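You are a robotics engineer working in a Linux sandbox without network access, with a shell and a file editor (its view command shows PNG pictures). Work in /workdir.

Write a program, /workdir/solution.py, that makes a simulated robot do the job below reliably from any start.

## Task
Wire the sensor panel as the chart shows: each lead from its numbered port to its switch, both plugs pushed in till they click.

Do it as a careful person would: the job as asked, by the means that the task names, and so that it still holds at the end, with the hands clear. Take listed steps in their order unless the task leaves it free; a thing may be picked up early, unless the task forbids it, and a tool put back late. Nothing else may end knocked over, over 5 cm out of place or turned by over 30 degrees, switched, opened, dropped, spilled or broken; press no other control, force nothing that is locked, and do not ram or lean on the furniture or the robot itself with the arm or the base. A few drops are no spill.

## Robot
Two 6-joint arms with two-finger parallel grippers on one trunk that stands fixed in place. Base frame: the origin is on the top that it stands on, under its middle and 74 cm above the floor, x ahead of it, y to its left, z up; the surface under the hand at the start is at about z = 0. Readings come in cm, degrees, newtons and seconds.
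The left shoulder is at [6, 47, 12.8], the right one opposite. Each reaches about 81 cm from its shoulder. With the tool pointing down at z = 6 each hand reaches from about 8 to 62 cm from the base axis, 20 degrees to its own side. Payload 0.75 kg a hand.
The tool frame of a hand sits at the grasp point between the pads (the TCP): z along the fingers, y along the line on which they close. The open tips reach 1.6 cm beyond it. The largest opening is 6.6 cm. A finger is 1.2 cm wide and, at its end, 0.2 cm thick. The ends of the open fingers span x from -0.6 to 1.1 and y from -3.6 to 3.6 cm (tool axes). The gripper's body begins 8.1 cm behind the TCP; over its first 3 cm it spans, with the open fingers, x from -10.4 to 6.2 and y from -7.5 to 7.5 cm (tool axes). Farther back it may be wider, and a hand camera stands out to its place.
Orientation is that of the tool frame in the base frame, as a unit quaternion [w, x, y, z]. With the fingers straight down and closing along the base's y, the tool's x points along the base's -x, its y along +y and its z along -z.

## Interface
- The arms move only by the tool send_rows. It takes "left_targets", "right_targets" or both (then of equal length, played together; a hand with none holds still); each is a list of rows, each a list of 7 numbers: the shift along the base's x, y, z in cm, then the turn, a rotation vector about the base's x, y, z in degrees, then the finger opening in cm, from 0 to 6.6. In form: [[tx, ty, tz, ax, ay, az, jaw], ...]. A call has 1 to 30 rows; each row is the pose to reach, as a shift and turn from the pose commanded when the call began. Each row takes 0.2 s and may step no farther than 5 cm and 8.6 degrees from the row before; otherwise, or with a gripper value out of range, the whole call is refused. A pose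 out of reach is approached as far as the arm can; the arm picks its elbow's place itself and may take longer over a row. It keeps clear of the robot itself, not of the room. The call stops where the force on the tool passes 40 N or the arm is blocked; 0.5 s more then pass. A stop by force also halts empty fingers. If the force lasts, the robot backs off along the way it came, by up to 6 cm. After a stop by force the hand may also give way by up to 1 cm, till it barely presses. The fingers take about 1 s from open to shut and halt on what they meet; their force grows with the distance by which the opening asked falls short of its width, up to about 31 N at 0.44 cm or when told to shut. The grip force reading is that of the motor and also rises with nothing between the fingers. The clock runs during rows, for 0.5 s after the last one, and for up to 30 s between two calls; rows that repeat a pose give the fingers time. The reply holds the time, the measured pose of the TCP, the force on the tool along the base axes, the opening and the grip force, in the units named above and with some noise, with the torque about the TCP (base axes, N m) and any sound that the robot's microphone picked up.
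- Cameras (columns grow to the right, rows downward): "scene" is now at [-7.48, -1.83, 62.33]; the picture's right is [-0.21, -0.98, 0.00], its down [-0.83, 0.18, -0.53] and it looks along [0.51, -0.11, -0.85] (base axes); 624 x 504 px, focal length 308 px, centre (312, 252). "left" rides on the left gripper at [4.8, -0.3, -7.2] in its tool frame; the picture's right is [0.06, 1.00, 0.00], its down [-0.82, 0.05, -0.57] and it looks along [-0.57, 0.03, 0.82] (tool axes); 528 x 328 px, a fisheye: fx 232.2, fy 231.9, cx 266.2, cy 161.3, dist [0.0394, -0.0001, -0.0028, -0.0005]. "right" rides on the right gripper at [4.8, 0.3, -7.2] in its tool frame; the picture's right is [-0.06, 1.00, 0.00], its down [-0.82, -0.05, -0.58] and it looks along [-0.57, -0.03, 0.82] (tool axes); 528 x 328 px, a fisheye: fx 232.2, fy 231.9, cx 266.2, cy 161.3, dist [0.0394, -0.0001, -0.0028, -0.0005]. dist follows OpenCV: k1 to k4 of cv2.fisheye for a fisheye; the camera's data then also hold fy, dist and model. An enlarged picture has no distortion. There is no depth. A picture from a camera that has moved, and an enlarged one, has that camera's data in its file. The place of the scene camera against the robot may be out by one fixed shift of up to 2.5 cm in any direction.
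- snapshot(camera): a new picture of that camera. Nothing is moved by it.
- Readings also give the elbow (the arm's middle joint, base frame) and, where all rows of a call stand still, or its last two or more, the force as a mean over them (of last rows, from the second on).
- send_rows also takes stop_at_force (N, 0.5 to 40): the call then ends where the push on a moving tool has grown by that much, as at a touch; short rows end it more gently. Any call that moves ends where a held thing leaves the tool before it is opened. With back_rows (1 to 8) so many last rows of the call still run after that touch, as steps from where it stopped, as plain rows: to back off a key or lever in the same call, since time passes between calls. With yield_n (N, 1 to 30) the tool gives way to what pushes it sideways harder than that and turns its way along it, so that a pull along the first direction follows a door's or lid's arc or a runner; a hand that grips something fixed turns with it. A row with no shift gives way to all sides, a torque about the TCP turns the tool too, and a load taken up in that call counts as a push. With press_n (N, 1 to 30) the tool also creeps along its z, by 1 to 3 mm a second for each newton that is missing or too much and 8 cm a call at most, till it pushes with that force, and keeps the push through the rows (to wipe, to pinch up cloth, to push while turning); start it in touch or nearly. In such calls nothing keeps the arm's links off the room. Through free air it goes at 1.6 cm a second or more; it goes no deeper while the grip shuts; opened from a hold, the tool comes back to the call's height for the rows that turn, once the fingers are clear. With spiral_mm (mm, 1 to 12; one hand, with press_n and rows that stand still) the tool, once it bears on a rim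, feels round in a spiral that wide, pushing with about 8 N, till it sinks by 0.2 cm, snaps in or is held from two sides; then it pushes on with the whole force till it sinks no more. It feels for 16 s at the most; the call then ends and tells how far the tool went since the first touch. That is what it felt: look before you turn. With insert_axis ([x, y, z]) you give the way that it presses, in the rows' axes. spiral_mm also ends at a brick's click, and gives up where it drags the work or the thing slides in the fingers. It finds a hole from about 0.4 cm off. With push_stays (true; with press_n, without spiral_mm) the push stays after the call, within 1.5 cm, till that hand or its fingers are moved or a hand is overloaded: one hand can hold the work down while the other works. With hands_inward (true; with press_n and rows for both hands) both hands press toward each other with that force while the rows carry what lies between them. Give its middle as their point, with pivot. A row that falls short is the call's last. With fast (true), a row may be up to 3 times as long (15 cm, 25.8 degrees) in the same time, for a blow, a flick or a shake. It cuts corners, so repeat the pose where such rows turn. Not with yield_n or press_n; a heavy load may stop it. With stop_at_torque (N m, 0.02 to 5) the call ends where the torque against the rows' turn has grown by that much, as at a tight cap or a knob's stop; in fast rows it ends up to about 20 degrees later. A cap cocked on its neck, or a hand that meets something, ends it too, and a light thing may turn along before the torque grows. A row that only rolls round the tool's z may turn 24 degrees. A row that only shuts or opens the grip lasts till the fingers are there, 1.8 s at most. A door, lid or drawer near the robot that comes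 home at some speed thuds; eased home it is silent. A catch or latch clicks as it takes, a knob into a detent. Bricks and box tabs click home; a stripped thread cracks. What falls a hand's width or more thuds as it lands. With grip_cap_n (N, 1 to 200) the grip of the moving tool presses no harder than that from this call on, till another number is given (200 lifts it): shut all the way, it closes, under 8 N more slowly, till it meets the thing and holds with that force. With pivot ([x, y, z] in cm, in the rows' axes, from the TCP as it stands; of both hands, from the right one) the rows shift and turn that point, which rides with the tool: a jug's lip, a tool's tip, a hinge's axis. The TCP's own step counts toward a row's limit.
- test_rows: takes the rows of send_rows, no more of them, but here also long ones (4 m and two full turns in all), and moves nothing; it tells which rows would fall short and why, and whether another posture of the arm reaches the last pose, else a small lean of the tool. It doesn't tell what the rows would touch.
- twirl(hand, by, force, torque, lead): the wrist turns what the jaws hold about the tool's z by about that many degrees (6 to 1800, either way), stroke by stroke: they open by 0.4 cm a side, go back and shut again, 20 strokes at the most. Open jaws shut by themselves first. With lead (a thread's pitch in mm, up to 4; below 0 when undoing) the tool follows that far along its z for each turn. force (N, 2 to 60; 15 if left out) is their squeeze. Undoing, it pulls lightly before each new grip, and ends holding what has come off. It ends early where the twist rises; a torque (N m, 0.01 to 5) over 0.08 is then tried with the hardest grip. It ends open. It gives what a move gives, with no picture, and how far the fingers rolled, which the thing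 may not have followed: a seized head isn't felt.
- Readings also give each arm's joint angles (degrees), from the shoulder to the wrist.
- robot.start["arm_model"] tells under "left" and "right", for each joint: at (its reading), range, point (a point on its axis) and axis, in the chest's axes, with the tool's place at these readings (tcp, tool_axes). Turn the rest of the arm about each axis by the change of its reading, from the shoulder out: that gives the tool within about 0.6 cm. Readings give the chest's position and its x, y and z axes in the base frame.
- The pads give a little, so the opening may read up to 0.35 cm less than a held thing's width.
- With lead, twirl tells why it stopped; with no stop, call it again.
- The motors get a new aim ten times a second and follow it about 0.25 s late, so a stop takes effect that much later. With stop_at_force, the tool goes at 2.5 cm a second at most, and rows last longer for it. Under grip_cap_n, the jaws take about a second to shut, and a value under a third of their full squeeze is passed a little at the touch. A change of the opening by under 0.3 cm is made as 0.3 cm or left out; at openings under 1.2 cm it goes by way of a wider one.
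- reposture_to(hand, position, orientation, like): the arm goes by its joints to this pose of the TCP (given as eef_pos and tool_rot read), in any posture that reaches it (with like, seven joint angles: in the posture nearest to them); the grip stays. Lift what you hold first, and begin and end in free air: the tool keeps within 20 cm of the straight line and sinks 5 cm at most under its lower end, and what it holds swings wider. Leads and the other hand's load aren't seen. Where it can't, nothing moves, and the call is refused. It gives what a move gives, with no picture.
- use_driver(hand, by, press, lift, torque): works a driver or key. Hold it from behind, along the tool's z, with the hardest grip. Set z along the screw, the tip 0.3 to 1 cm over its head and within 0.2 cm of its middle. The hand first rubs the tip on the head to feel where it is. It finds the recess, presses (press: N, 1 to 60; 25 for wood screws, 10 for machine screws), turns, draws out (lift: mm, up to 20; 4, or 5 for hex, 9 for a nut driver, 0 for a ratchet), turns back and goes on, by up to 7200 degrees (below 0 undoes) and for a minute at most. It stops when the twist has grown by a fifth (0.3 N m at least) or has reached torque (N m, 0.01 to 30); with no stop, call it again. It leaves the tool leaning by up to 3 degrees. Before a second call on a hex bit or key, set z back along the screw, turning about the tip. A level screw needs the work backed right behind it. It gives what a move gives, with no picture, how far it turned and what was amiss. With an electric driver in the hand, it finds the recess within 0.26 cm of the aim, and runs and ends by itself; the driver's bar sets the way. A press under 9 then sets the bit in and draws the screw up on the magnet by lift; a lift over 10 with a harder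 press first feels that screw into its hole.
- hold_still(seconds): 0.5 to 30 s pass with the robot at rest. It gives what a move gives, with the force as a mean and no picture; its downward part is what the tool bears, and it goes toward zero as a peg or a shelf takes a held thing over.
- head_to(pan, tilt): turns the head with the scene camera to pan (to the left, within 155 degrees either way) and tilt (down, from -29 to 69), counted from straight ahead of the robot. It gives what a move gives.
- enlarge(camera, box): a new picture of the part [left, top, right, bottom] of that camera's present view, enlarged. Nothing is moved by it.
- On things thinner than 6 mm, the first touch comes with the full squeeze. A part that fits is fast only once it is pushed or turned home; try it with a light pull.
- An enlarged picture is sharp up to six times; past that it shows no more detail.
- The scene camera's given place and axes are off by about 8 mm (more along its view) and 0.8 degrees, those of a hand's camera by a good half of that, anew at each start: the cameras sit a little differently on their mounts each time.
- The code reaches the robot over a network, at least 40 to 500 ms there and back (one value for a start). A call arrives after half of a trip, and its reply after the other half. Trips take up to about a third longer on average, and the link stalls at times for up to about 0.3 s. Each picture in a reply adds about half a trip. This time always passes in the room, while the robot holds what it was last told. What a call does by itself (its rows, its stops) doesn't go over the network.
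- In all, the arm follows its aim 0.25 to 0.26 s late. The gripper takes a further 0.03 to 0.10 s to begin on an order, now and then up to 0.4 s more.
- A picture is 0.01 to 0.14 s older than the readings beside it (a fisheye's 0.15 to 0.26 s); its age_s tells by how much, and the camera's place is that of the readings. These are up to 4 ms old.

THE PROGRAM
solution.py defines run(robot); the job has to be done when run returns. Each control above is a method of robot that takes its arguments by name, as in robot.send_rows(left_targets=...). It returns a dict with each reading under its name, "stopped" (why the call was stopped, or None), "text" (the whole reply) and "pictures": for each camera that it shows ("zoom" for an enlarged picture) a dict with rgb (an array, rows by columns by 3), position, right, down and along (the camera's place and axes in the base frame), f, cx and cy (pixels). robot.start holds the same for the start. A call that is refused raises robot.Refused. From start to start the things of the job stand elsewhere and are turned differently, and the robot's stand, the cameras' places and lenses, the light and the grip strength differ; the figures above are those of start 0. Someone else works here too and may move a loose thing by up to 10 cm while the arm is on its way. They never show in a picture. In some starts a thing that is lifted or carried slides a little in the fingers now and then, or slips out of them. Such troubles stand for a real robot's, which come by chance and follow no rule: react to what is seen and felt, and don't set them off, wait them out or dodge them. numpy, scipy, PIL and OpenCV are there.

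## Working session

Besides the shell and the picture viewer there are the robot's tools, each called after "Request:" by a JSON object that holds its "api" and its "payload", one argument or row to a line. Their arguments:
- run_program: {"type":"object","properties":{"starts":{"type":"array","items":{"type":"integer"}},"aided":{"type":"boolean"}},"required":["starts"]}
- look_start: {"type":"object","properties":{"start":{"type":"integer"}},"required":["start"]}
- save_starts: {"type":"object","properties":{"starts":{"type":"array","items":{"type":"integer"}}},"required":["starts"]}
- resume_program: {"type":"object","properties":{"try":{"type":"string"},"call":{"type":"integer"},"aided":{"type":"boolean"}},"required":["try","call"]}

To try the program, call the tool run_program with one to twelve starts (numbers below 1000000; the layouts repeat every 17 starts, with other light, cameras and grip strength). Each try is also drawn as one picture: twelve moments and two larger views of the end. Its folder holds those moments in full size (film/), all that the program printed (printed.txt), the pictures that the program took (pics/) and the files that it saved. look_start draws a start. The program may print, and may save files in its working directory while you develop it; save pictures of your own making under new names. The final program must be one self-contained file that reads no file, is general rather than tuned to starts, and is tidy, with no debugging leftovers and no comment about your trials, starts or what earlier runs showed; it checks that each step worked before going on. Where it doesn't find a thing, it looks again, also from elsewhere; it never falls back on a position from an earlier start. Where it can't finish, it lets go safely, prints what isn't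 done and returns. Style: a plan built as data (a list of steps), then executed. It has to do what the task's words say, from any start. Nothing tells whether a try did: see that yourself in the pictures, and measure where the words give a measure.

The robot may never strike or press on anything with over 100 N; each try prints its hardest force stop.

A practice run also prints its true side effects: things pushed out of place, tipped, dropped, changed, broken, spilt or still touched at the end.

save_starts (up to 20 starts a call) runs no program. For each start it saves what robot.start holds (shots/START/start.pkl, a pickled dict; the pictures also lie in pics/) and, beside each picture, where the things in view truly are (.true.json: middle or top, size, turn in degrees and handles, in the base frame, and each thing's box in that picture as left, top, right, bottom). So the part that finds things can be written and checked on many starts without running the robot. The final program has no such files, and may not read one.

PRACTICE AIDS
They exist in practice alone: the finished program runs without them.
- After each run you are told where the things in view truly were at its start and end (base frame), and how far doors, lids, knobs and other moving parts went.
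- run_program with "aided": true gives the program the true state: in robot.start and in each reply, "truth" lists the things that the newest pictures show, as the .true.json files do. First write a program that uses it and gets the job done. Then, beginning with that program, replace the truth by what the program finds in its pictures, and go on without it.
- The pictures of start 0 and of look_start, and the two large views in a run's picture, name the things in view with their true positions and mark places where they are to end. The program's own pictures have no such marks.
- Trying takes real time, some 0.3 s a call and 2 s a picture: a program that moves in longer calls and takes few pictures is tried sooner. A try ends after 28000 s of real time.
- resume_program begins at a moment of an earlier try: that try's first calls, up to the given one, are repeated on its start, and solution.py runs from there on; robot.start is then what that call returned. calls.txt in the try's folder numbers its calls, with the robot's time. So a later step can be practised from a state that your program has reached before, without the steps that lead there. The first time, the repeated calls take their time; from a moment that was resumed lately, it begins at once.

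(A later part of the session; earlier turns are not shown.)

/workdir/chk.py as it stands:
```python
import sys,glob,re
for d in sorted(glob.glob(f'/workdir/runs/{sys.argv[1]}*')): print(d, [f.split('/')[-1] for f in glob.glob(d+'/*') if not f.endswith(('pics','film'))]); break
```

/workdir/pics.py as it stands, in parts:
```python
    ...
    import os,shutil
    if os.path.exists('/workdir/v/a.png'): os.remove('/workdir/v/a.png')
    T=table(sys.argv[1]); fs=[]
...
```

Request:
{"api": "run_program", "payload": {
  "starts": [1000,1001,1002,1003,1004,1005,1006,1007,1008,1009,1010,1011]
}}

```text
start 1000: the program ran to its end; ended at 1288 s after 1062 calls; force stops 3, the hardest at 56 N; side effects: none; picture: runs/048_start1000/film.png
truly, at the start (base frame, cm): orange lead middle [19.8, 1.3, 0.3]; orange plug middle [19.6, 25.8, 0.7], turned 4.0 degrees; orange plug middle [19.8, -23.2, 0.7], turned 177.0 degrees; green lead middle [29.7, -13.4, 0.4]; green plug middle [27.8, 10.9, 0.7], turned 180.0 degrees; green plug middle [31.8, -37.7, 0.7], turned 6.0 degrees; yellow lead middle [8.6, -10.0, 0.3]; yellow plug middle [6.0, 14.3, 0.7], turned 9.0 degrees; yellow plug middle [11.0, -34.4, 0.7], turned -178.0 degrees; purple lead middle [29.7, 1.5, 0.3]; purple plug middle [29.9, 26.0, 0.7], turned 2.0 degrees; purple plug middle [28.9, -22.9, 0.7], turned 175.0 degrees; blue lead middle [15.8, -7.0, 0.3]; blue plug middle [15.1, 17.5, 0.7], turned 178.0 degrees; blue plug middle [16.8, -31.5, 0.7], turned 5.0 degrees; wiring chart middle [55.9, -0.5, 17.3], turned -78.0 degrees
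truly, at the end (base frame, cm): orange lead middle [20.0, 8.6, 2.4]; orange plug middle [32.8, 12.0, 5.0], turned -87.0 degrees; orange plug middle [32.8, 3.5, 5.0], turned -90.0 degrees; green lead middle [21.8, -8.7, 3.2]; green plug middle [32.8, 0.1, 5.0], turned -87.0 degrees; green plug middle [32.7, -22.0, 5.0], turned -89.0 degrees; yellow lead middle [20.9, 8.2, 3.0]; yellow plug middle [32.8, 20.0, 5.0], turned -92.0 degrees; yellow plug middle [32.8, -3.3, 5.0], turned -85.0 degrees; purple lead middle [21.8, -22.9, 2.6]; purple plug middle [32.8, -10.1, 5.0], turned 90.0 degrees; purple plug middle [32.8, -37.0, 5.0], turned 90.0 degrees; blue lead middle [20.8, -23.6, 2.9]; blue plug middle [32.8, -13.5, 5.0], turned 90.0 degrees; blue plug middle [32.8, -29.5, 5.0], turned -104.0 degrees
plug_in: stopped in row 7 (right hand): the held thing left the tool; the commanded pose is now the measured one
plug_in: another lead lies across the blue plug
plug_in: the fingers didn't close on the blue plug alone
plug_in: the fingers didn't close on the blue plug alone
plug_in: the fingers didn't close on the blue plug alone
plug_in: stopped in row 5 (right hand): the force on the tool passed its limit at 56 N (the readings are from after the stop); the commanded pose is now the measured one
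plug_in: stopped in row 5 (right hand): the force on the tool passed its limit at 43 N (the readings are from after the stop); the commanded pose is now the measured one
plug_in: stopped in row 5 (right hand): the force on the tool passed its limit at 41 N (the readings are from after the stop); the commanded pose is now the measured one
plug_in: another lead came up with the blue plug
All leads are plugged in as the chart shows.

start 1001: the program ran to its end; ended at 1235 s after 938 calls; force stops 0; side effects: none; picture: runs/048_start1001/film.png
truly, at the start (base frame, cm): orange lead middle [35.2, 10.2, 0.5]; orange plug middle [38.1, 34.2, 0.7], turned -17.0 degrees; orange plug middle [37.6, -14.1, 0.7], turned -169.0 degrees; green lead middle [43.7, 11.3, 0.3]; green plug middle [45.9, 35.6, 0.7], turned 172.0 degrees; green plug middle [41.7, -13.2, 0.7], turned -1.0 degrees; yellow lead middle [18.7, -3.0, 0.3]; yellow plug middle [20.6, 21.4, 0.7], turned -1.0 degrees; yellow plug middle [16.6, -27.4, 0.7], turned 172.0 degrees; purple lead middle [39.0, -12.2, 0.3]; purple plug middle [41.0, 12.2, 0.7], turned -2.0 degrees; purple plug middle [36.7, -36.6, 0.7], turned 172.0 degrees; blue lead middle [35.5, -4.0, 0.3]; blue plug middle [41.3, 19.5, 0.7], turned 156.0 degrees; blue plug middle [31.7, -28.2, 0.7], turned -7.0 degrees; wiring chart middle [67.0, -1.1, 17.3], turned -82.0 degrees
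truly, at the end (base frame, cm): orange lead middle [30.1, 13.3, 2.5]; orange plug middle [42.8, 8.5, 5.0], turned -89.0 degrees; orange plug middle [42.8, 17.0, 5.0], turned -90.0 degrees; green lead middle [31.0, -6.2, 2.8]; green plug middle [42.8, 5.1, 5.0], turned 91.0 degrees; green plug middle [42.8, -17.0, 5.0], turned 104.0 degrees; yellow lead middle [30.8, 13.9, 3.1]; yellow plug middle [42.8, 25.0, 5.0], turned -87.0 degrees; yellow plug middle [42.8, 1.7, 5.0], turned -95.0 degrees; purple lead middle [31.8, -18.6, 3.4]; purple plug middle [42.8, -5.1, 5.0], turned 91.0 degrees; purple plug middle [42.8, -32.0, 5.0], turned -94.0 degrees; blue lead middle [30.3, -16.3, 3.1]; blue plug middle [42.8, -8.5, 5.0], turned 91.0 degrees; blue plug middle [42.7, -24.5, 4.9], turned 90.0 degrees
plug_in: another lead lies across the purple plug
plug_in: the orange plug has turned in the fingers
plug_in: another lead lies across the orange plug
plug_in: another lead lies across the blue plug
plug_in: another lead lies across the blue plug
The purple plug has come out of its socket.
The purple plug has come out of its socket.
plug_in: another lead lies across the yellow plug
All leads are plugged in as the chart shows.

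start 1002: the program ran to its end; ended at 895 s after 678 calls; force stops 1, the hardest at 40 N; side effects: none; picture: runs/048_start1002/film.png
truly, at the start (base frame, cm): orange lead middle [40.4, 14.5, 0.3]; orange plug middle [40.8, 39.0, 0.7], turned 2.0 degrees; orange plug middle [39.8, -10.0, 0.7], turned 175.0 degrees; green lead middle [36.5, 1.3, 0.3]; green plug middle [36.3, 25.8, 0.7], turned 177.0 degrees; green plug middle [37.0, -23.2, 0.7], turned 4.0 degrees; yellow lead middle [18.1, 15.8, 0.3]; yellow plug middle [19.7, 40.2, 0.7], turned -1.0 degrees; yellow plug middle [16.2, -8.6, 0.7], turned 172.0 degrees; purple lead middle [29.8, 6.0, 0.3]; purple plug middle [29.6, 30.5, 0.7], turned 4.0 degrees; purple plug middle [29.8, -18.5, 0.7], turned 177.0 degrees; blue lead middle [25.2, -7.3, 0.3]; blue plug middle [23.1, 17.1, 0.7], turned -178.0 degrees; blue plug middle [27.6, -31.7, 0.7], turned 9.0 degrees; wiring chart middle [66.6, -5.3, 17.3], turned -94.0 degrees
truly, at the end (base frame, cm): orange lead middle [30.0, 18.4, 2.5]; orange plug middle [42.8, 13.5, 5.0], turned 90.0 degrees; orange plug middle [42.8, 22.0, 4.9], turned -98.0 degrees; green lead middle [31.1, -0.9, 2.0]; green plug middle [42.8, 10.1, 5.0], turned -89.0 degrees; green plug middle [42.8, -12.0, 5.0], turned 97.0 degrees; yellow lead middle [30.9, 18.8, 3.0]; yellow plug middle [42.7, 30.0, 5.0], turned -83.0 degrees; yellow plug middle [42.8, 6.7, 5.0], turned 96.0 degrees; purple lead middle [32.3, -14.5, 2.5]; purple plug middle [42.8, -27.0, 5.0], turned 90.0 degrees; purple plug middle [42.8, -0.1, 5.0], turned -86.0 degrees; blue lead middle [30.3, -12.2, 2.8]; blue plug middle [42.8, -3.5, 5.0], turned -90.0 degrees; blue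 plug middle [42.8, -19.5, 5.0], turned 90.0 degrees
plug_in: the purple plug isn't where it was
plug_in: stopped in row 4 (right hand): the force on the tool passed its limit at 40 N (the readings are from after the stop); the commanded pose is now the measured one
plug_in: another lead lies across the purple plug
plug_in: the purple plug has moved
plug_in: another lead lies across the yellow plug
All leads are plugged in as the chart shows.

start 1003: the program ran to its end; ended at 805 s after 544 calls; force stops 0; side effects: none; picture: runs/048_start1003/film.png
truly, at the start (base frame, cm): orange lead middle [31.7, 1.1, 0.4]; orange plug middle [31.0, 25.5, 0.7], turned 3.0 degrees; orange plug middle [31.8, -23.3, 0.7], turned 173.0 degrees; green lead middle [33.5, -15.9, 0.4]; green plug middle [35.5, 8.3, 0.7], turned 167.0 degrees; green plug middle [33.7, -40.3, 0.7], turned 1.0 degrees; yellow lead middle [11.3, -6.5, 0.3]; yellow plug middle [14.0, 17.8, 0.7], turned -3.0 degrees; yellow plug middle [8.3, -30.9, 0.7], turned 170.0 degrees; purple lead middle [25.6, -20.5, 0.3]; purple plug middle [27.1, 3.9, 0.7], turned 0.0 degrees; purple plug middle [23.8, -45.0, 0.7], turned 173.0 degrees; blue lead middle [19.4, -1.1, 0.3]; blue plug middle [20.3, 23.4, 0.7], turned 175.0 degrees; blue plug middle [18.8, -25.6, 0.7], turned 2.0 degrees; wiring chart middle [57.8, -16.1, 17.3], turned -93.0 degrees
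truly, at the end (base frame, cm): orange lead middle [25.0, 3.1, 2.5]; orange plug middle [37.8, 7.0, 5.0], turned -87.0 degrees; orange plug middle [37.8, -1.5, 5.0], turned -90.0 degrees; green lead middle [26.0, -15.6, 2.3]; green plug middle [37.8, -4.9, 5.0], turned 89.0 degrees; green plug middle [37.8, -27.0, 5.0], turned 91.0 degrees; yellow lead middle [25.9, 4.2, 2.9]; yellow plug middle [37.8, 15.0, 5.0], turned -89.0 degrees; yellow plug middle [37.8, -8.3, 5.0], turned -90.0 degrees; purple lead middle [26.5, -28.6, 2.6]; purple plug middle [37.8, -15.1, 5.0], turned -88.0 degrees; purple plug middle [37.8, -42.0, 5.0], turned 162.0 degrees; blue lead middle [25.2, -26.3, 2.5]; blue plug middle [37.8, -18.6, 5.0], turned -92.0 degrees; blue plug middle [37.7, -34.5, 4.9], turned 98.0 degrees
All leads are plugged in as the chart shows.

start 1004: the program ran to its end; ended at 1058 s after 615 calls; force stops 0; side effects: none; picture: runs/048_start1004/film.png
truly, at the start (base frame, cm): orange lead middle [42.1, -2.7, 0.5]; orange plug middle [40.0, 21.7, 0.7], turned -172.0 degrees; orange plug middle [42.9, -27.2, 0.7], turned 8.0 degrees; green lead middle [38.5, 15.8, 0.3]; green plug middle [39.9, 40.2, 0.7], turned 175.0 degrees; green plug middle [38.0, -8.7, 0.7], turned 1.0 degrees; yellow lead middle [16.8, 5.7, 0.3]; yellow plug middle [15.5, 30.2, 0.7], turned 6.0 degrees; yellow plug middle [17.9, -18.8, 0.7], turned 179.0 degrees; purple lead middle [41.4, 7.2, 0.3]; purple plug middle [37.9, 31.4, 0.7], turned 4.0 degrees; purple plug middle [43.6, -17.1, 0.7], turned 179.0 degrees; blue lead middle [30.1, -3.5, 0.3]; blue plug middle [25.3, 20.5, 0.7], turned -172.0 degrees; blue plug middle [35.1, -27.5, 0.7],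 turned 15.0 degrees; wiring chart middle [63.1, 14.7, 17.3], turned -93.0 degrees
truly, at the end (base frame, cm): orange lead middle [30.0, 18.2, 2.5]; orange plug middle [42.8, 22.0, 5.0], turned -90.0 degrees; orange plug middle [42.8, 13.5, 5.0], turned -90.0 degrees; green lead middle [30.9, -1.0, 2.4]; green plug middle [42.8, 10.1, 5.0], turned 91.0 degrees; green plug middle [42.8, -12.0, 5.0], turned 84.0 degrees; yellow lead middle [31.0, 18.6, 3.0]; yellow plug middle [42.8, 6.7, 5.0], turned -86.0 degrees; yellow plug middle [42.8, 30.0, 5.0], turned -92.0 degrees; purple lead middle [38.8, -15.7, 1.8]; purple plug middle [42.8, -0.1, 5.1], turned -97.0 degrees; purple plug middle [42.8, -27.0, 5.0], turned 90.0 degrees; blue lead middle [30.2, -11.4, 2.6]; blue plug middle [42.8, -3.5, 5.0], turned -90.0 degrees; blue plug middle [42.8, -19.5, 5.0], turned -93.0 degrees
plug_in: another lead lies across the yellow plug
All leads are plugged in as the chart shows.

start 1005: the program ran to its end; ended at 688 s after 480 calls; force stops 0; side effects: none; picture: runs/048_start1005/film.png
truly, at the start (base frame, cm): orange lead middle [26.6, 5.9, 0.5]; orange plug middle [31.9, 29.5, 0.7], turned -5.0 degrees; orange plug middle [14.4, -14.1, 1.1], turned 118.0 degrees; green lead middle [33.6, -15.2, 0.3]; green plug middle [32.7, 9.2, 0.7], turned 179.0 degrees; green plug middle [34.8, -39.7, 0.7], turned 6.0 degrees; yellow lead middle [14.9, -1.7, 0.3]; yellow plug middle [19.0, 22.5, 0.7], turned -6.0 degrees; yellow plug middle [10.6, -25.8, 0.7], turned 166.0 degrees; purple lead middle [23.7, -5.1, 0.4]; purple plug middle [23.9, 19.3, 0.7], turned 3.0 degrees; purple plug middle [24.6, -29.5, 0.7], turned -177.0 degrees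; blue lead middle [24.3, -19.2, 0.3]; blue plug middle [19.2, 4.7, 0.7], turned -171.0 degrees; blue plug middle [29.4, -43.2, 0.7], turned 14.0 degrees; wiring chart middle [60.3, -8.0, 17.3], turned -80.0 degrees
truly, at the end (base frame, cm): orange lead middle [26.4, -0.6, 2.6]; orange plug middle [37.8, 7.0, 4.9], turned -83.0 degrees; orange plug middle [37.8, -1.5, 5.0], turned 98.0 degrees; green lead middle [31.0, -11.4, 2.9]; green plug middle [37.8, -27.0, 5.0], turned 89.0 degrees; green plug middle [37.8, -4.9, 5.0], turned 90.0 degrees; yellow lead middle [26.0, 3.9, 2.6]; yellow plug middle [37.8, 15.0, 5.0], turned -84.0 degrees; yellow plug middle [37.8, -8.3, 5.0], turned -90.0 degrees; purple lead middle [26.5, -29.2, 3.4]; purple plug middle [37.8, -42.0, 5.0], turned -89.0 degrees; purple plug middle [37.8, -15.1, 5.0], turned 90.0 degrees; blue lead middle [25.3, -25.6, 2.4]; blue plug middle [37.8, -34.5, 5.0], turned -15.0 degrees; blue plug middle [37.8, -18.5, 5.0], turned -86.0 degrees
All leads are plugged in as the chart shows.

start 1006: the program ran to its end; ended at 893 s after 633 calls; force stops 0; side effects: none; picture: runs/048_start1006/film.png
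truly, at the start (base frame, cm): orange lead middle [29.3, 13.3, 0.5]; orange plug middle [27.5, 37.3, 0.7], turned 175.0 degrees; orange plug middle [37.8, -9.3, 0.7], turned 27.0 degrees; green lead middle [34.6, 4.9, 0.3]; green plug middle [37.8, 29.1, 0.7], turned 7.0 degrees; green plug middle [27.7, -18.5, 0.7], turned 157.0 degrees; yellow lead middle [12.9, 3.9, 0.3]; yellow plug middle [13.8, 28.4, 0.7], turned 1.0 degrees; yellow plug middle [11.8, -20.5, 0.7], turned 174.0 degrees; purple lead middle [27.7, -11.1, 0.7]; purple plug middle [27.4, 11.1, 1.2], turned -23.0 degrees; purple plug middle [37.4, -33.0, 0.7], turned -159.0 degrees; blue lead middle [23.7, 8.6, 0.3]; blue plug middle [20.9, 32.7, 0.7], turned 19.0 degrees; blue plug middle [21.2, -15.6, 0.7], turned 165.0 degrees; wiring chart middle [57.6, 5.1, 17.3], turned -88.0 degrees
truly, at the end (base frame, cm): orange lead middle [25.0, 13.8, 2.6]; orange plug middle [37.8, 17.0, 5.0], turned 81.0 degrees; orange plug middle [37.8, 8.5, 5.0], turned -90.0 degrees; green lead middle [30.6, -10.4, 2.9]; green plug middle [37.8, 5.1, 5.0], turned 86.0 degrees; green plug middle [37.7, -17.0, 4.9], turned 92.0 degrees; yellow lead middle [25.8, 14.3, 3.1]; yellow plug middle [37.8, 25.0, 5.0], turned -82.0 degrees; yellow plug middle [37.8, 1.7, 5.0], turned -90.0 degrees; purple lead middle [26.7, -18.4, 2.1]; purple plug middle [37.7, -32.0, 5.0], turned -88.0 degrees; purple plug middle [37.8, -5.1, 4.9], turned -104.0 degrees; blue lead middle [25.1, -16.8, 3.0]; blue plug middle [37.8, -8.5, 5.0], turned -90.0 degrees; blue plug middle [37.8, -24.5, 5.0], turned -90.0 degrees
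plug_in: another lead lies across the green plug
plug_in: another lead came up with the green plug
plug_in: the pin or the socket can't be seen well
All leads are plugged in as the chart shows.

start 1007: the program ran to its end; ended at 820 s after 506 calls; force stops 0; side effects: none; picture: runs/048_start1007/film.png
truly, at the start (base frame, cm): orange lead middle [40.6, 2.3, 0.3]; orange plug middle [40.0, 26.8, 0.7], turned 4.0 degrees; orange plug middle [41.1, -22.1, 0.7], turned 178.0 degrees; green lead middle [39.9, -11.0, 0.4]; green plug middle [43.2, 13.3, 0.7], turned 173.0 degrees; green plug middle [37.1, -35.4, 0.7], turned 0.0 degrees; yellow lead middle [23.3, 9.8, 0.3]; yellow plug middle [24.1, 34.3, 0.7], turned 2.0 degrees; yellow plug middle [22.4, -14.7, 0.7], turned 175.0 degrees; purple lead middle [31.0, -4.3, 0.3]; purple plug middle [33.0, 20.2, 0.7], turned -1.0 degrees; purple plug middle [28.8, -28.7, 0.7], turned 172.0 degrees; blue lead middle [21.4, 0.9, 0.3]; blue plug middle [22.7, 25.3, 0.7], turned 174.0 degrees; blue plug middle [20.3, -23.6, 0.7], turned 1.0 degrees; wiring chart middle [67.4, -7.3, 17.3], turned -89.0 degrees
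truly, at the end (base frame, cm): orange lead middle [30.1, 12.2, 2.3]; orange plug middle [42.8, 17.0, 5.0], turned 89.0 degrees; orange plug middle [42.8, 8.5, 5.0], turned 93.0 degrees; green lead middle [30.9, -5.9, 2.2]; green plug middle [42.8, 5.1, 5.0], turned -89.0 degrees; green plug middle [42.8, -17.0, 5.0], turned 92.0 degrees; yellow lead middle [30.9, 14.3, 2.7]; yellow plug middle [42.8, 25.0, 5.0], turned -84.0 degrees; yellow plug middle [42.8, 1.7, 5.0], turned -92.0 degrees; purple lead middle [31.5, -18.8, 2.6]; purple plug middle [42.8, -5.1, 5.0], turned -89.0 degrees; purple plug middle [42.7, -32.0, 5.0], turned 109.0 degrees; blue lead middle [30.2, -16.5, 2.6]; blue plug middle [42.8, -8.5, 5.0], turned -88.0 degrees; blue plug middle [42.8, -24.5, 5.0], turned 91.0 degrees
plug_in: the fingers missed the orange cord
All leads are plugged in as the chart shows.

start 1008: the program ran to its end; ended at 793 s after 482 calls; force stops 0; side effects: none; picture: runs/048_start1008/film.png
truly, at the start (base frame, cm): orange lead middle [26.0, 15.2, 0.3]; orange plug middle [23.8, 39.6, 0.7], turned 9.0 degrees; orange plug middle [27.8, -9.2, 0.7], turned -179.0 degrees; green lead middle [36.7, 2.9, 0.4]; green plug middle [35.2, 27.0, 0.7], turned 171.0 degrees; green plug middle [38.6, -21.2, 0.7], turned -2.0 degrees; yellow lead middle [19.8, 14.9, 0.3]; yellow plug middle [17.5, 39.3, 0.7], turned 9.0 degrees; yellow plug middle [21.9, -9.5, 0.7], turned -178.0 degrees; purple lead middle [33.9, -5.6, 0.3]; purple plug middle [40.1, 18.0, 0.7], turned -14.0 degrees; purple plug middle [30.8, -29.8, 0.7], turned 174.0 degrees; blue lead middle [25.1, -0.6, 0.5]; blue plug middle [27.3, 23.8, 0.8], turned -179.0 degrees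; blue plug middle [23.7, -25.1, 0.7], turned 1.0 degrees; wiring chart middle [65.8, 6.0, 17.3], turned -103.0 degrees
truly, at the end (base frame, cm): orange lead middle [30.0, 18.3, 2.7]; orange plug middle [42.8, 22.0, 5.0], turned -86.0 degrees; orange plug middle [42.8, 13.5, 5.0], turned -90.0 degrees; green lead middle [31.0, -0.4, 2.2]; green plug middle [42.8, 10.1, 5.0], turned 86.0 degrees; green plug middle [42.8, -12.0, 5.0], turned 101.0 degrees; yellow lead middle [30.8, 19.2, 3.1]; yellow plug middle [42.8, 6.8, 5.0], turned 89.0 degrees; yellow plug middle [42.8, 30.0, 5.0], turned -92.0 degrees; purple lead middle [31.5, -13.5, 2.5]; purple plug middle [42.8, -0.1, 5.0], turned -90.0 degrees; purple plug middle [42.8, -27.0, 5.0], turned -94.0 degrees; blue lead middle [30.1, -11.8, 2.8]; blue plug middle [42.8, -3.5, 5.0], turned -89.0 degrees; blue plug middle [42.8, -19.5, 5.0], turned -94.0 degrees
All leads are plugged in as the chart shows.

start 1009: the program ran to its end; ended at 891 s after 604 calls; force stops 0; side effects: none; picture: runs/048_start1009/film.png
truly, at the start (base frame, cm): orange lead middle [28.6, 17.6, 0.4]; orange plug middle [33.1, 41.7, 0.7], turned -7.0 degrees; orange plug middle [22.8, -6.2, 0.8], turned 167.0 degrees; green lead middle [34.5, 1.6, 0.3]; green plug middle [33.7, 26.1, 0.7], turned 179.0 degrees; green plug middle [35.7, -22.9, 0.7], turned 6.0 degrees; yellow lead middle [12.4, 11.5, 0.3]; yellow plug middle [14.1, 36.0, 0.7], turned -1.0 degrees; yellow plug middle [10.5, -12.9, 0.7], turned 172.0 degrees; purple lead middle [25.5, 8.2, 0.3]; purple plug middle [26.1, 32.4, 0.7], turned -1.0 degrees; purple plug middle [26.3, -16.2, 0.7], turned 174.0 degrees; blue lead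 middle [16.1, 3.9, 0.3]; blue plug middle [18.7, 28.3, 0.7], turned 171.0 degrees; blue plug middle [13.8, -20.5, 0.7], turned -2.0 degrees; wiring chart middle [59.7, 13.1, 17.3], turned -100.0 degrees
truly, at the end (base frame, cm): orange lead middle [25.0, 23.8, 2.6]; orange plug middle [37.7, 27.0, 5.0], turned -81.0 degrees; orange plug middle [37.8, 18.5, 5.0], turned -90.0 degrees; green lead middle [26.1, 5.2, 2.2]; green plug middle [37.8, -7.0, 5.0], turned 89.0 degrees; green plug middle [37.8, 15.1, 5.0], turned 90.0 degrees; yellow lead middle [25.9, 24.0, 3.0]; yellow plug middle [37.8, 11.7, 5.0], turned 89.0 degrees; yellow plug middle [37.8, 35.0, 5.0], turned 87.0 degrees; purple lead middle [26.6, -8.4, 2.6]; purple plug middle [37.8, 4.9, 5.0], turned -89.0 degrees; purple plug middle [37.8, -22.0, 5.0], turned -87.0 degrees; blue lead middle [25.1, -6.9, 2.7]; blue plug middle [37.8, 1.5, 4.9], turned -89.0 degrees; blue plug middle [37.8, -14.5, 5.0], turned 91.0 degrees
plug_in: another lead lies across the green plug
plug_in: another lead lies across the purple plug
All leads are plugged in as the chart shows.

start 1010: the program ran to its end; ended at 1199 s after 900 calls; force stops 0; side effects: none; picture: runs/048_start1010/film.png
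truly, at the start (base frame, cm): orange lead middle [23.4, -2.0, 0.3]; orange plug middle [23.2, 22.5, 0.7], turned 4.0 degrees; orange plug middle [23.3, -26.5, 0.7], turned 177.0 degrees; green lead middle [34.6, 5.6, 0.3]; green plug middle [34.0, 30.0, 0.7], turned 178.0 degrees; green plug middle [35.3, -18.9, 0.7], turned 5.0 degrees; yellow lead middle [12.5, -3.5, 0.3]; yellow plug middle [9.7, 20.9, 0.7], turned 10.0 degrees; yellow plug middle [15.0, -27.8, 0.7], turned -177.0 degrees; purple lead middle [37.0, -13.6, 0.3]; purple plug middle [37.3, 10.9, 0.7], turned 2.0 degrees; purple plug middle [36.3, -38.1, 0.7], turned 175.0 degrees; blue lead middle [19.7, -10.5, 0.3]; blue plug middle [18.4, 13.9, 0.7], turned -180.0 degrees; blue plug middle [21.4, -35.0, 0.7], turned 7.0 degrees; wiring chart middle [62.6, -3.0, 17.3], turned -82.0 degrees
truly, at the end (base frame, cm): orange lead middle [25.2, 9.2, 2.4]; orange plug middle [37.8, 12.0, 5.0], turned 89.0 degrees; orange plug middle [37.8, 3.5, 5.0], turned -91.0 degrees; green lead middle [31.1, -14.4, 3.7]; green plug middle [37.8, 0.1, 5.0], turned 89.0 degrees; green plug middle [37.8, -22.0, 5.0], turned 90.0 degrees; yellow lead middle [27.1, 10.9, 3.9]; yellow plug middle [37.8, 20.0, 5.0], turned 89.0 degrees; yellow plug middle [37.7, -3.2, 5.1], turned -75.0 degrees; purple lead middle [26.7, -24.4, 2.6]; purple plug middle [37.8, -10.1, 5.0], turned -90.0 degrees; purple plug middle [37.8, -37.0, 5.0], turned 90.0 degrees; blue lead middle [25.3, -21.2, 2.4]; blue plug middle [37.8, -13.5, 5.0], turned -90.0 degrees; blue plug middle [37.8, -29.5, 5.0], turned 93.0 degrees
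plug_in: the fingers didn't close on the green plug alone
plug_in: stopped in row 3 (right hand): the held thing left the tool; the commanded pose is now the measured one
plug_in: another lead lies across the green plug
plug_in: another lead lies across the green plug
The green plug isn't home in its socket.
plug_in: another lead came up with the green plug
The green plug has come out of its socket.
plug_in: another lead lies across the yellow plug
All leads are plugged in as the chart shows.

start 1011: the program ran to its end; ended at 1145 s after 740 calls; force stops 3, the hardest at 46 N; side effects: none; picture: runs/048_start1011/film.png
truly, at the start (base frame, cm): orange lead middle [23.3, 1.2, 0.3]; orange plug middle [22.8, 25.6, 0.7], turned 4.0 degrees; orange plug middle [23.6, -23.3, 0.7], turned 177.0 degrees; green lead middle [33.7, -16.2, 0.3]; green plug middle [35.9, 8.2, 0.7], turned 174.0 degrees; green plug middle [31.8, -40.6, 0.7], turned -1.0 degrees; yellow lead middle [14.8, -7.0, 0.3]; yellow plug middle [13.8, 17.5, 0.7], turned 6.0 degrees; yellow plug middle [15.6, -31.5, 0.7], turned 179.0 degrees; purple lead middle [35.0, -4.0, 0.4]; purple plug middle [34.3, 20.3, 0.7], turned -2.0 degrees; purple plug middle [34.6, -28.2, 0.7], turned 170.0 degrees; blue lead middle [28.5, -5.4, 0.3]; blue plug middle [28.6, 19.0, 0.7], turned 177.0 degrees; blue plug middle [28.7, -29.9, 0.7], turned 4.0 degrees; wiring chart middle [62.2, -18.1, 17.3], turned -93.0 degrees
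truly, at the end (base frame, cm): orange lead middle [25.0, 3.6, 2.5]; orange plug middle [37.8, 7.0, 5.0], turned -91.0 degrees; orange plug middle [37.8, -1.5, 5.0], turned -91.0 degrees; green lead middle [25.8, -14.6, 2.6]; green plug middle [37.8, -26.9, 5.0], turned 89.0 degrees; green plug middle [37.7, -4.9, 5.0], turned 89.0 degrees; yellow lead middle [25.9, 3.4, 2.7]; yellow plug middle [37.8, 15.0, 5.0], turned -88.0 degrees; yellow plug middle [37.8, -8.3, 5.0], turned 92.0 degrees; purple lead middle [27.0, -29.3, 3.2]; purple plug middle [37.8, -15.1, 5.0], turned -87.0 degrees; purple plug middle [37.8, -42.0, 5.0], turned 91.0 degrees; blue lead middle [25.4, -27.9, 3.2]; blue plug middle [37.8, -18.5, 5.0], turned 91.0 degrees; blue plug middle [37.8, -34.5, 5.0], turned -90.0 degrees
plug_in: stopped in row 4 (left hand): the held thing left the tool; the commanded pose is now the measured one
plug_in: another lead came up with the green plug
plug_in: stopped in row 3 (right hand): the force on the tool passed its limit at 46 N (the readings are from after the stop); the commanded pose is now the measured one
let_go: stopped in row 6 (right hand): the force on the tool passed its limit at 40 N (the readings are from after the stop); the commanded pose is now the measured one
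let_go: stopped in row 3 (right hand): the force on the tool passed its limit at 40 N (the readings are from after the stop); the commanded pose is now the measured one
The purple plug isn't home in its socket.
plug_in: stopped in row 5 (right hand): the held thing left the tool; the commanded pose is now the measured one
The purple plug isn't home in its socket.
All leads are plugged in as the chart shows.
```

```bash
cd /workdir && ls runs/048_start1000 runs/048_start1000/film | head -40; python3 -c "
from PIL import Image
im=Image.open('runs/048_start1000/film.png'); print(im.size)"; grep -n -i stop runs/048_start1000/calls.txt | head; sed -n 1,5p runs/048_start1000/calls.txt
```

```text
runs/048_start1000:
calls.txt
film
film.png
pics
printed.txt
solution.py

runs/048_start1000/film:
00_0s.png
01_41s.png
02_100s.png
03_143s.png
04_225s.png
05_347s.png
06_532s.png
07_697s.png
08_838s.png
09_918s.png
10_1133s.png
11_1288s.png
(1280, 1000)
1 3.0 s send_rows
2 3.1 s enlarge
3 5.5 s send_rows
4 5.5 s enlarge
5 8.0 s send_rows
```

View /workdir/runs/048_start1011/film.png

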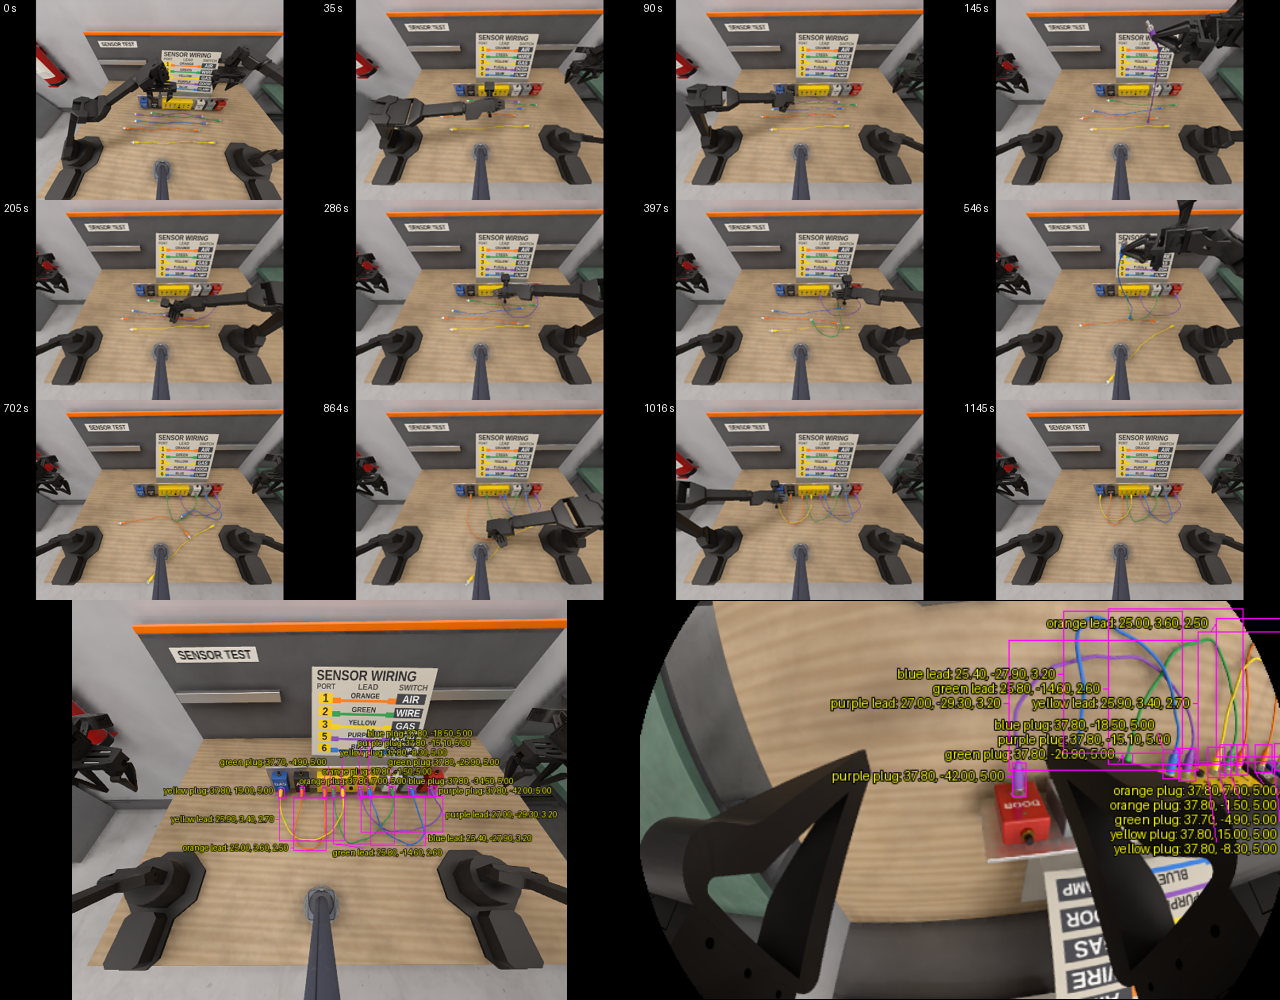

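```bash
cd /workdir && cat > dev/ends.py <<'E'
import sys,glob,cv2,numpy as np
ims=[]
for d in sorted(glob.glob(f'/workdir/runs/{sys.argv[1]}*')):
    im=cv2.imread(sorted(glob.glob(d+'/film/*.png'))[-1]); h,w=im.shape[:2]
    c=cv2.resize(im[int(.14*h):int(.62*h),int(.27*w):int(.79*w)],(480,358),interpolation=cv2.INTER_CUBIC)
    cv2.putText(c,d.split('start')[1],(3,14),0,0.5,(255,0,255),2); ims.append(c)
ims+=[0*ims[0]]*(-len(ims)%4)
cv2.imwrite('/workdir/v/a.png',np.vstack([np.hstack(ims[i:i+4]) for i in range(0,len(ims),4)]))
E
python3 dev/ends.py 048
```

```text
(no output)
```

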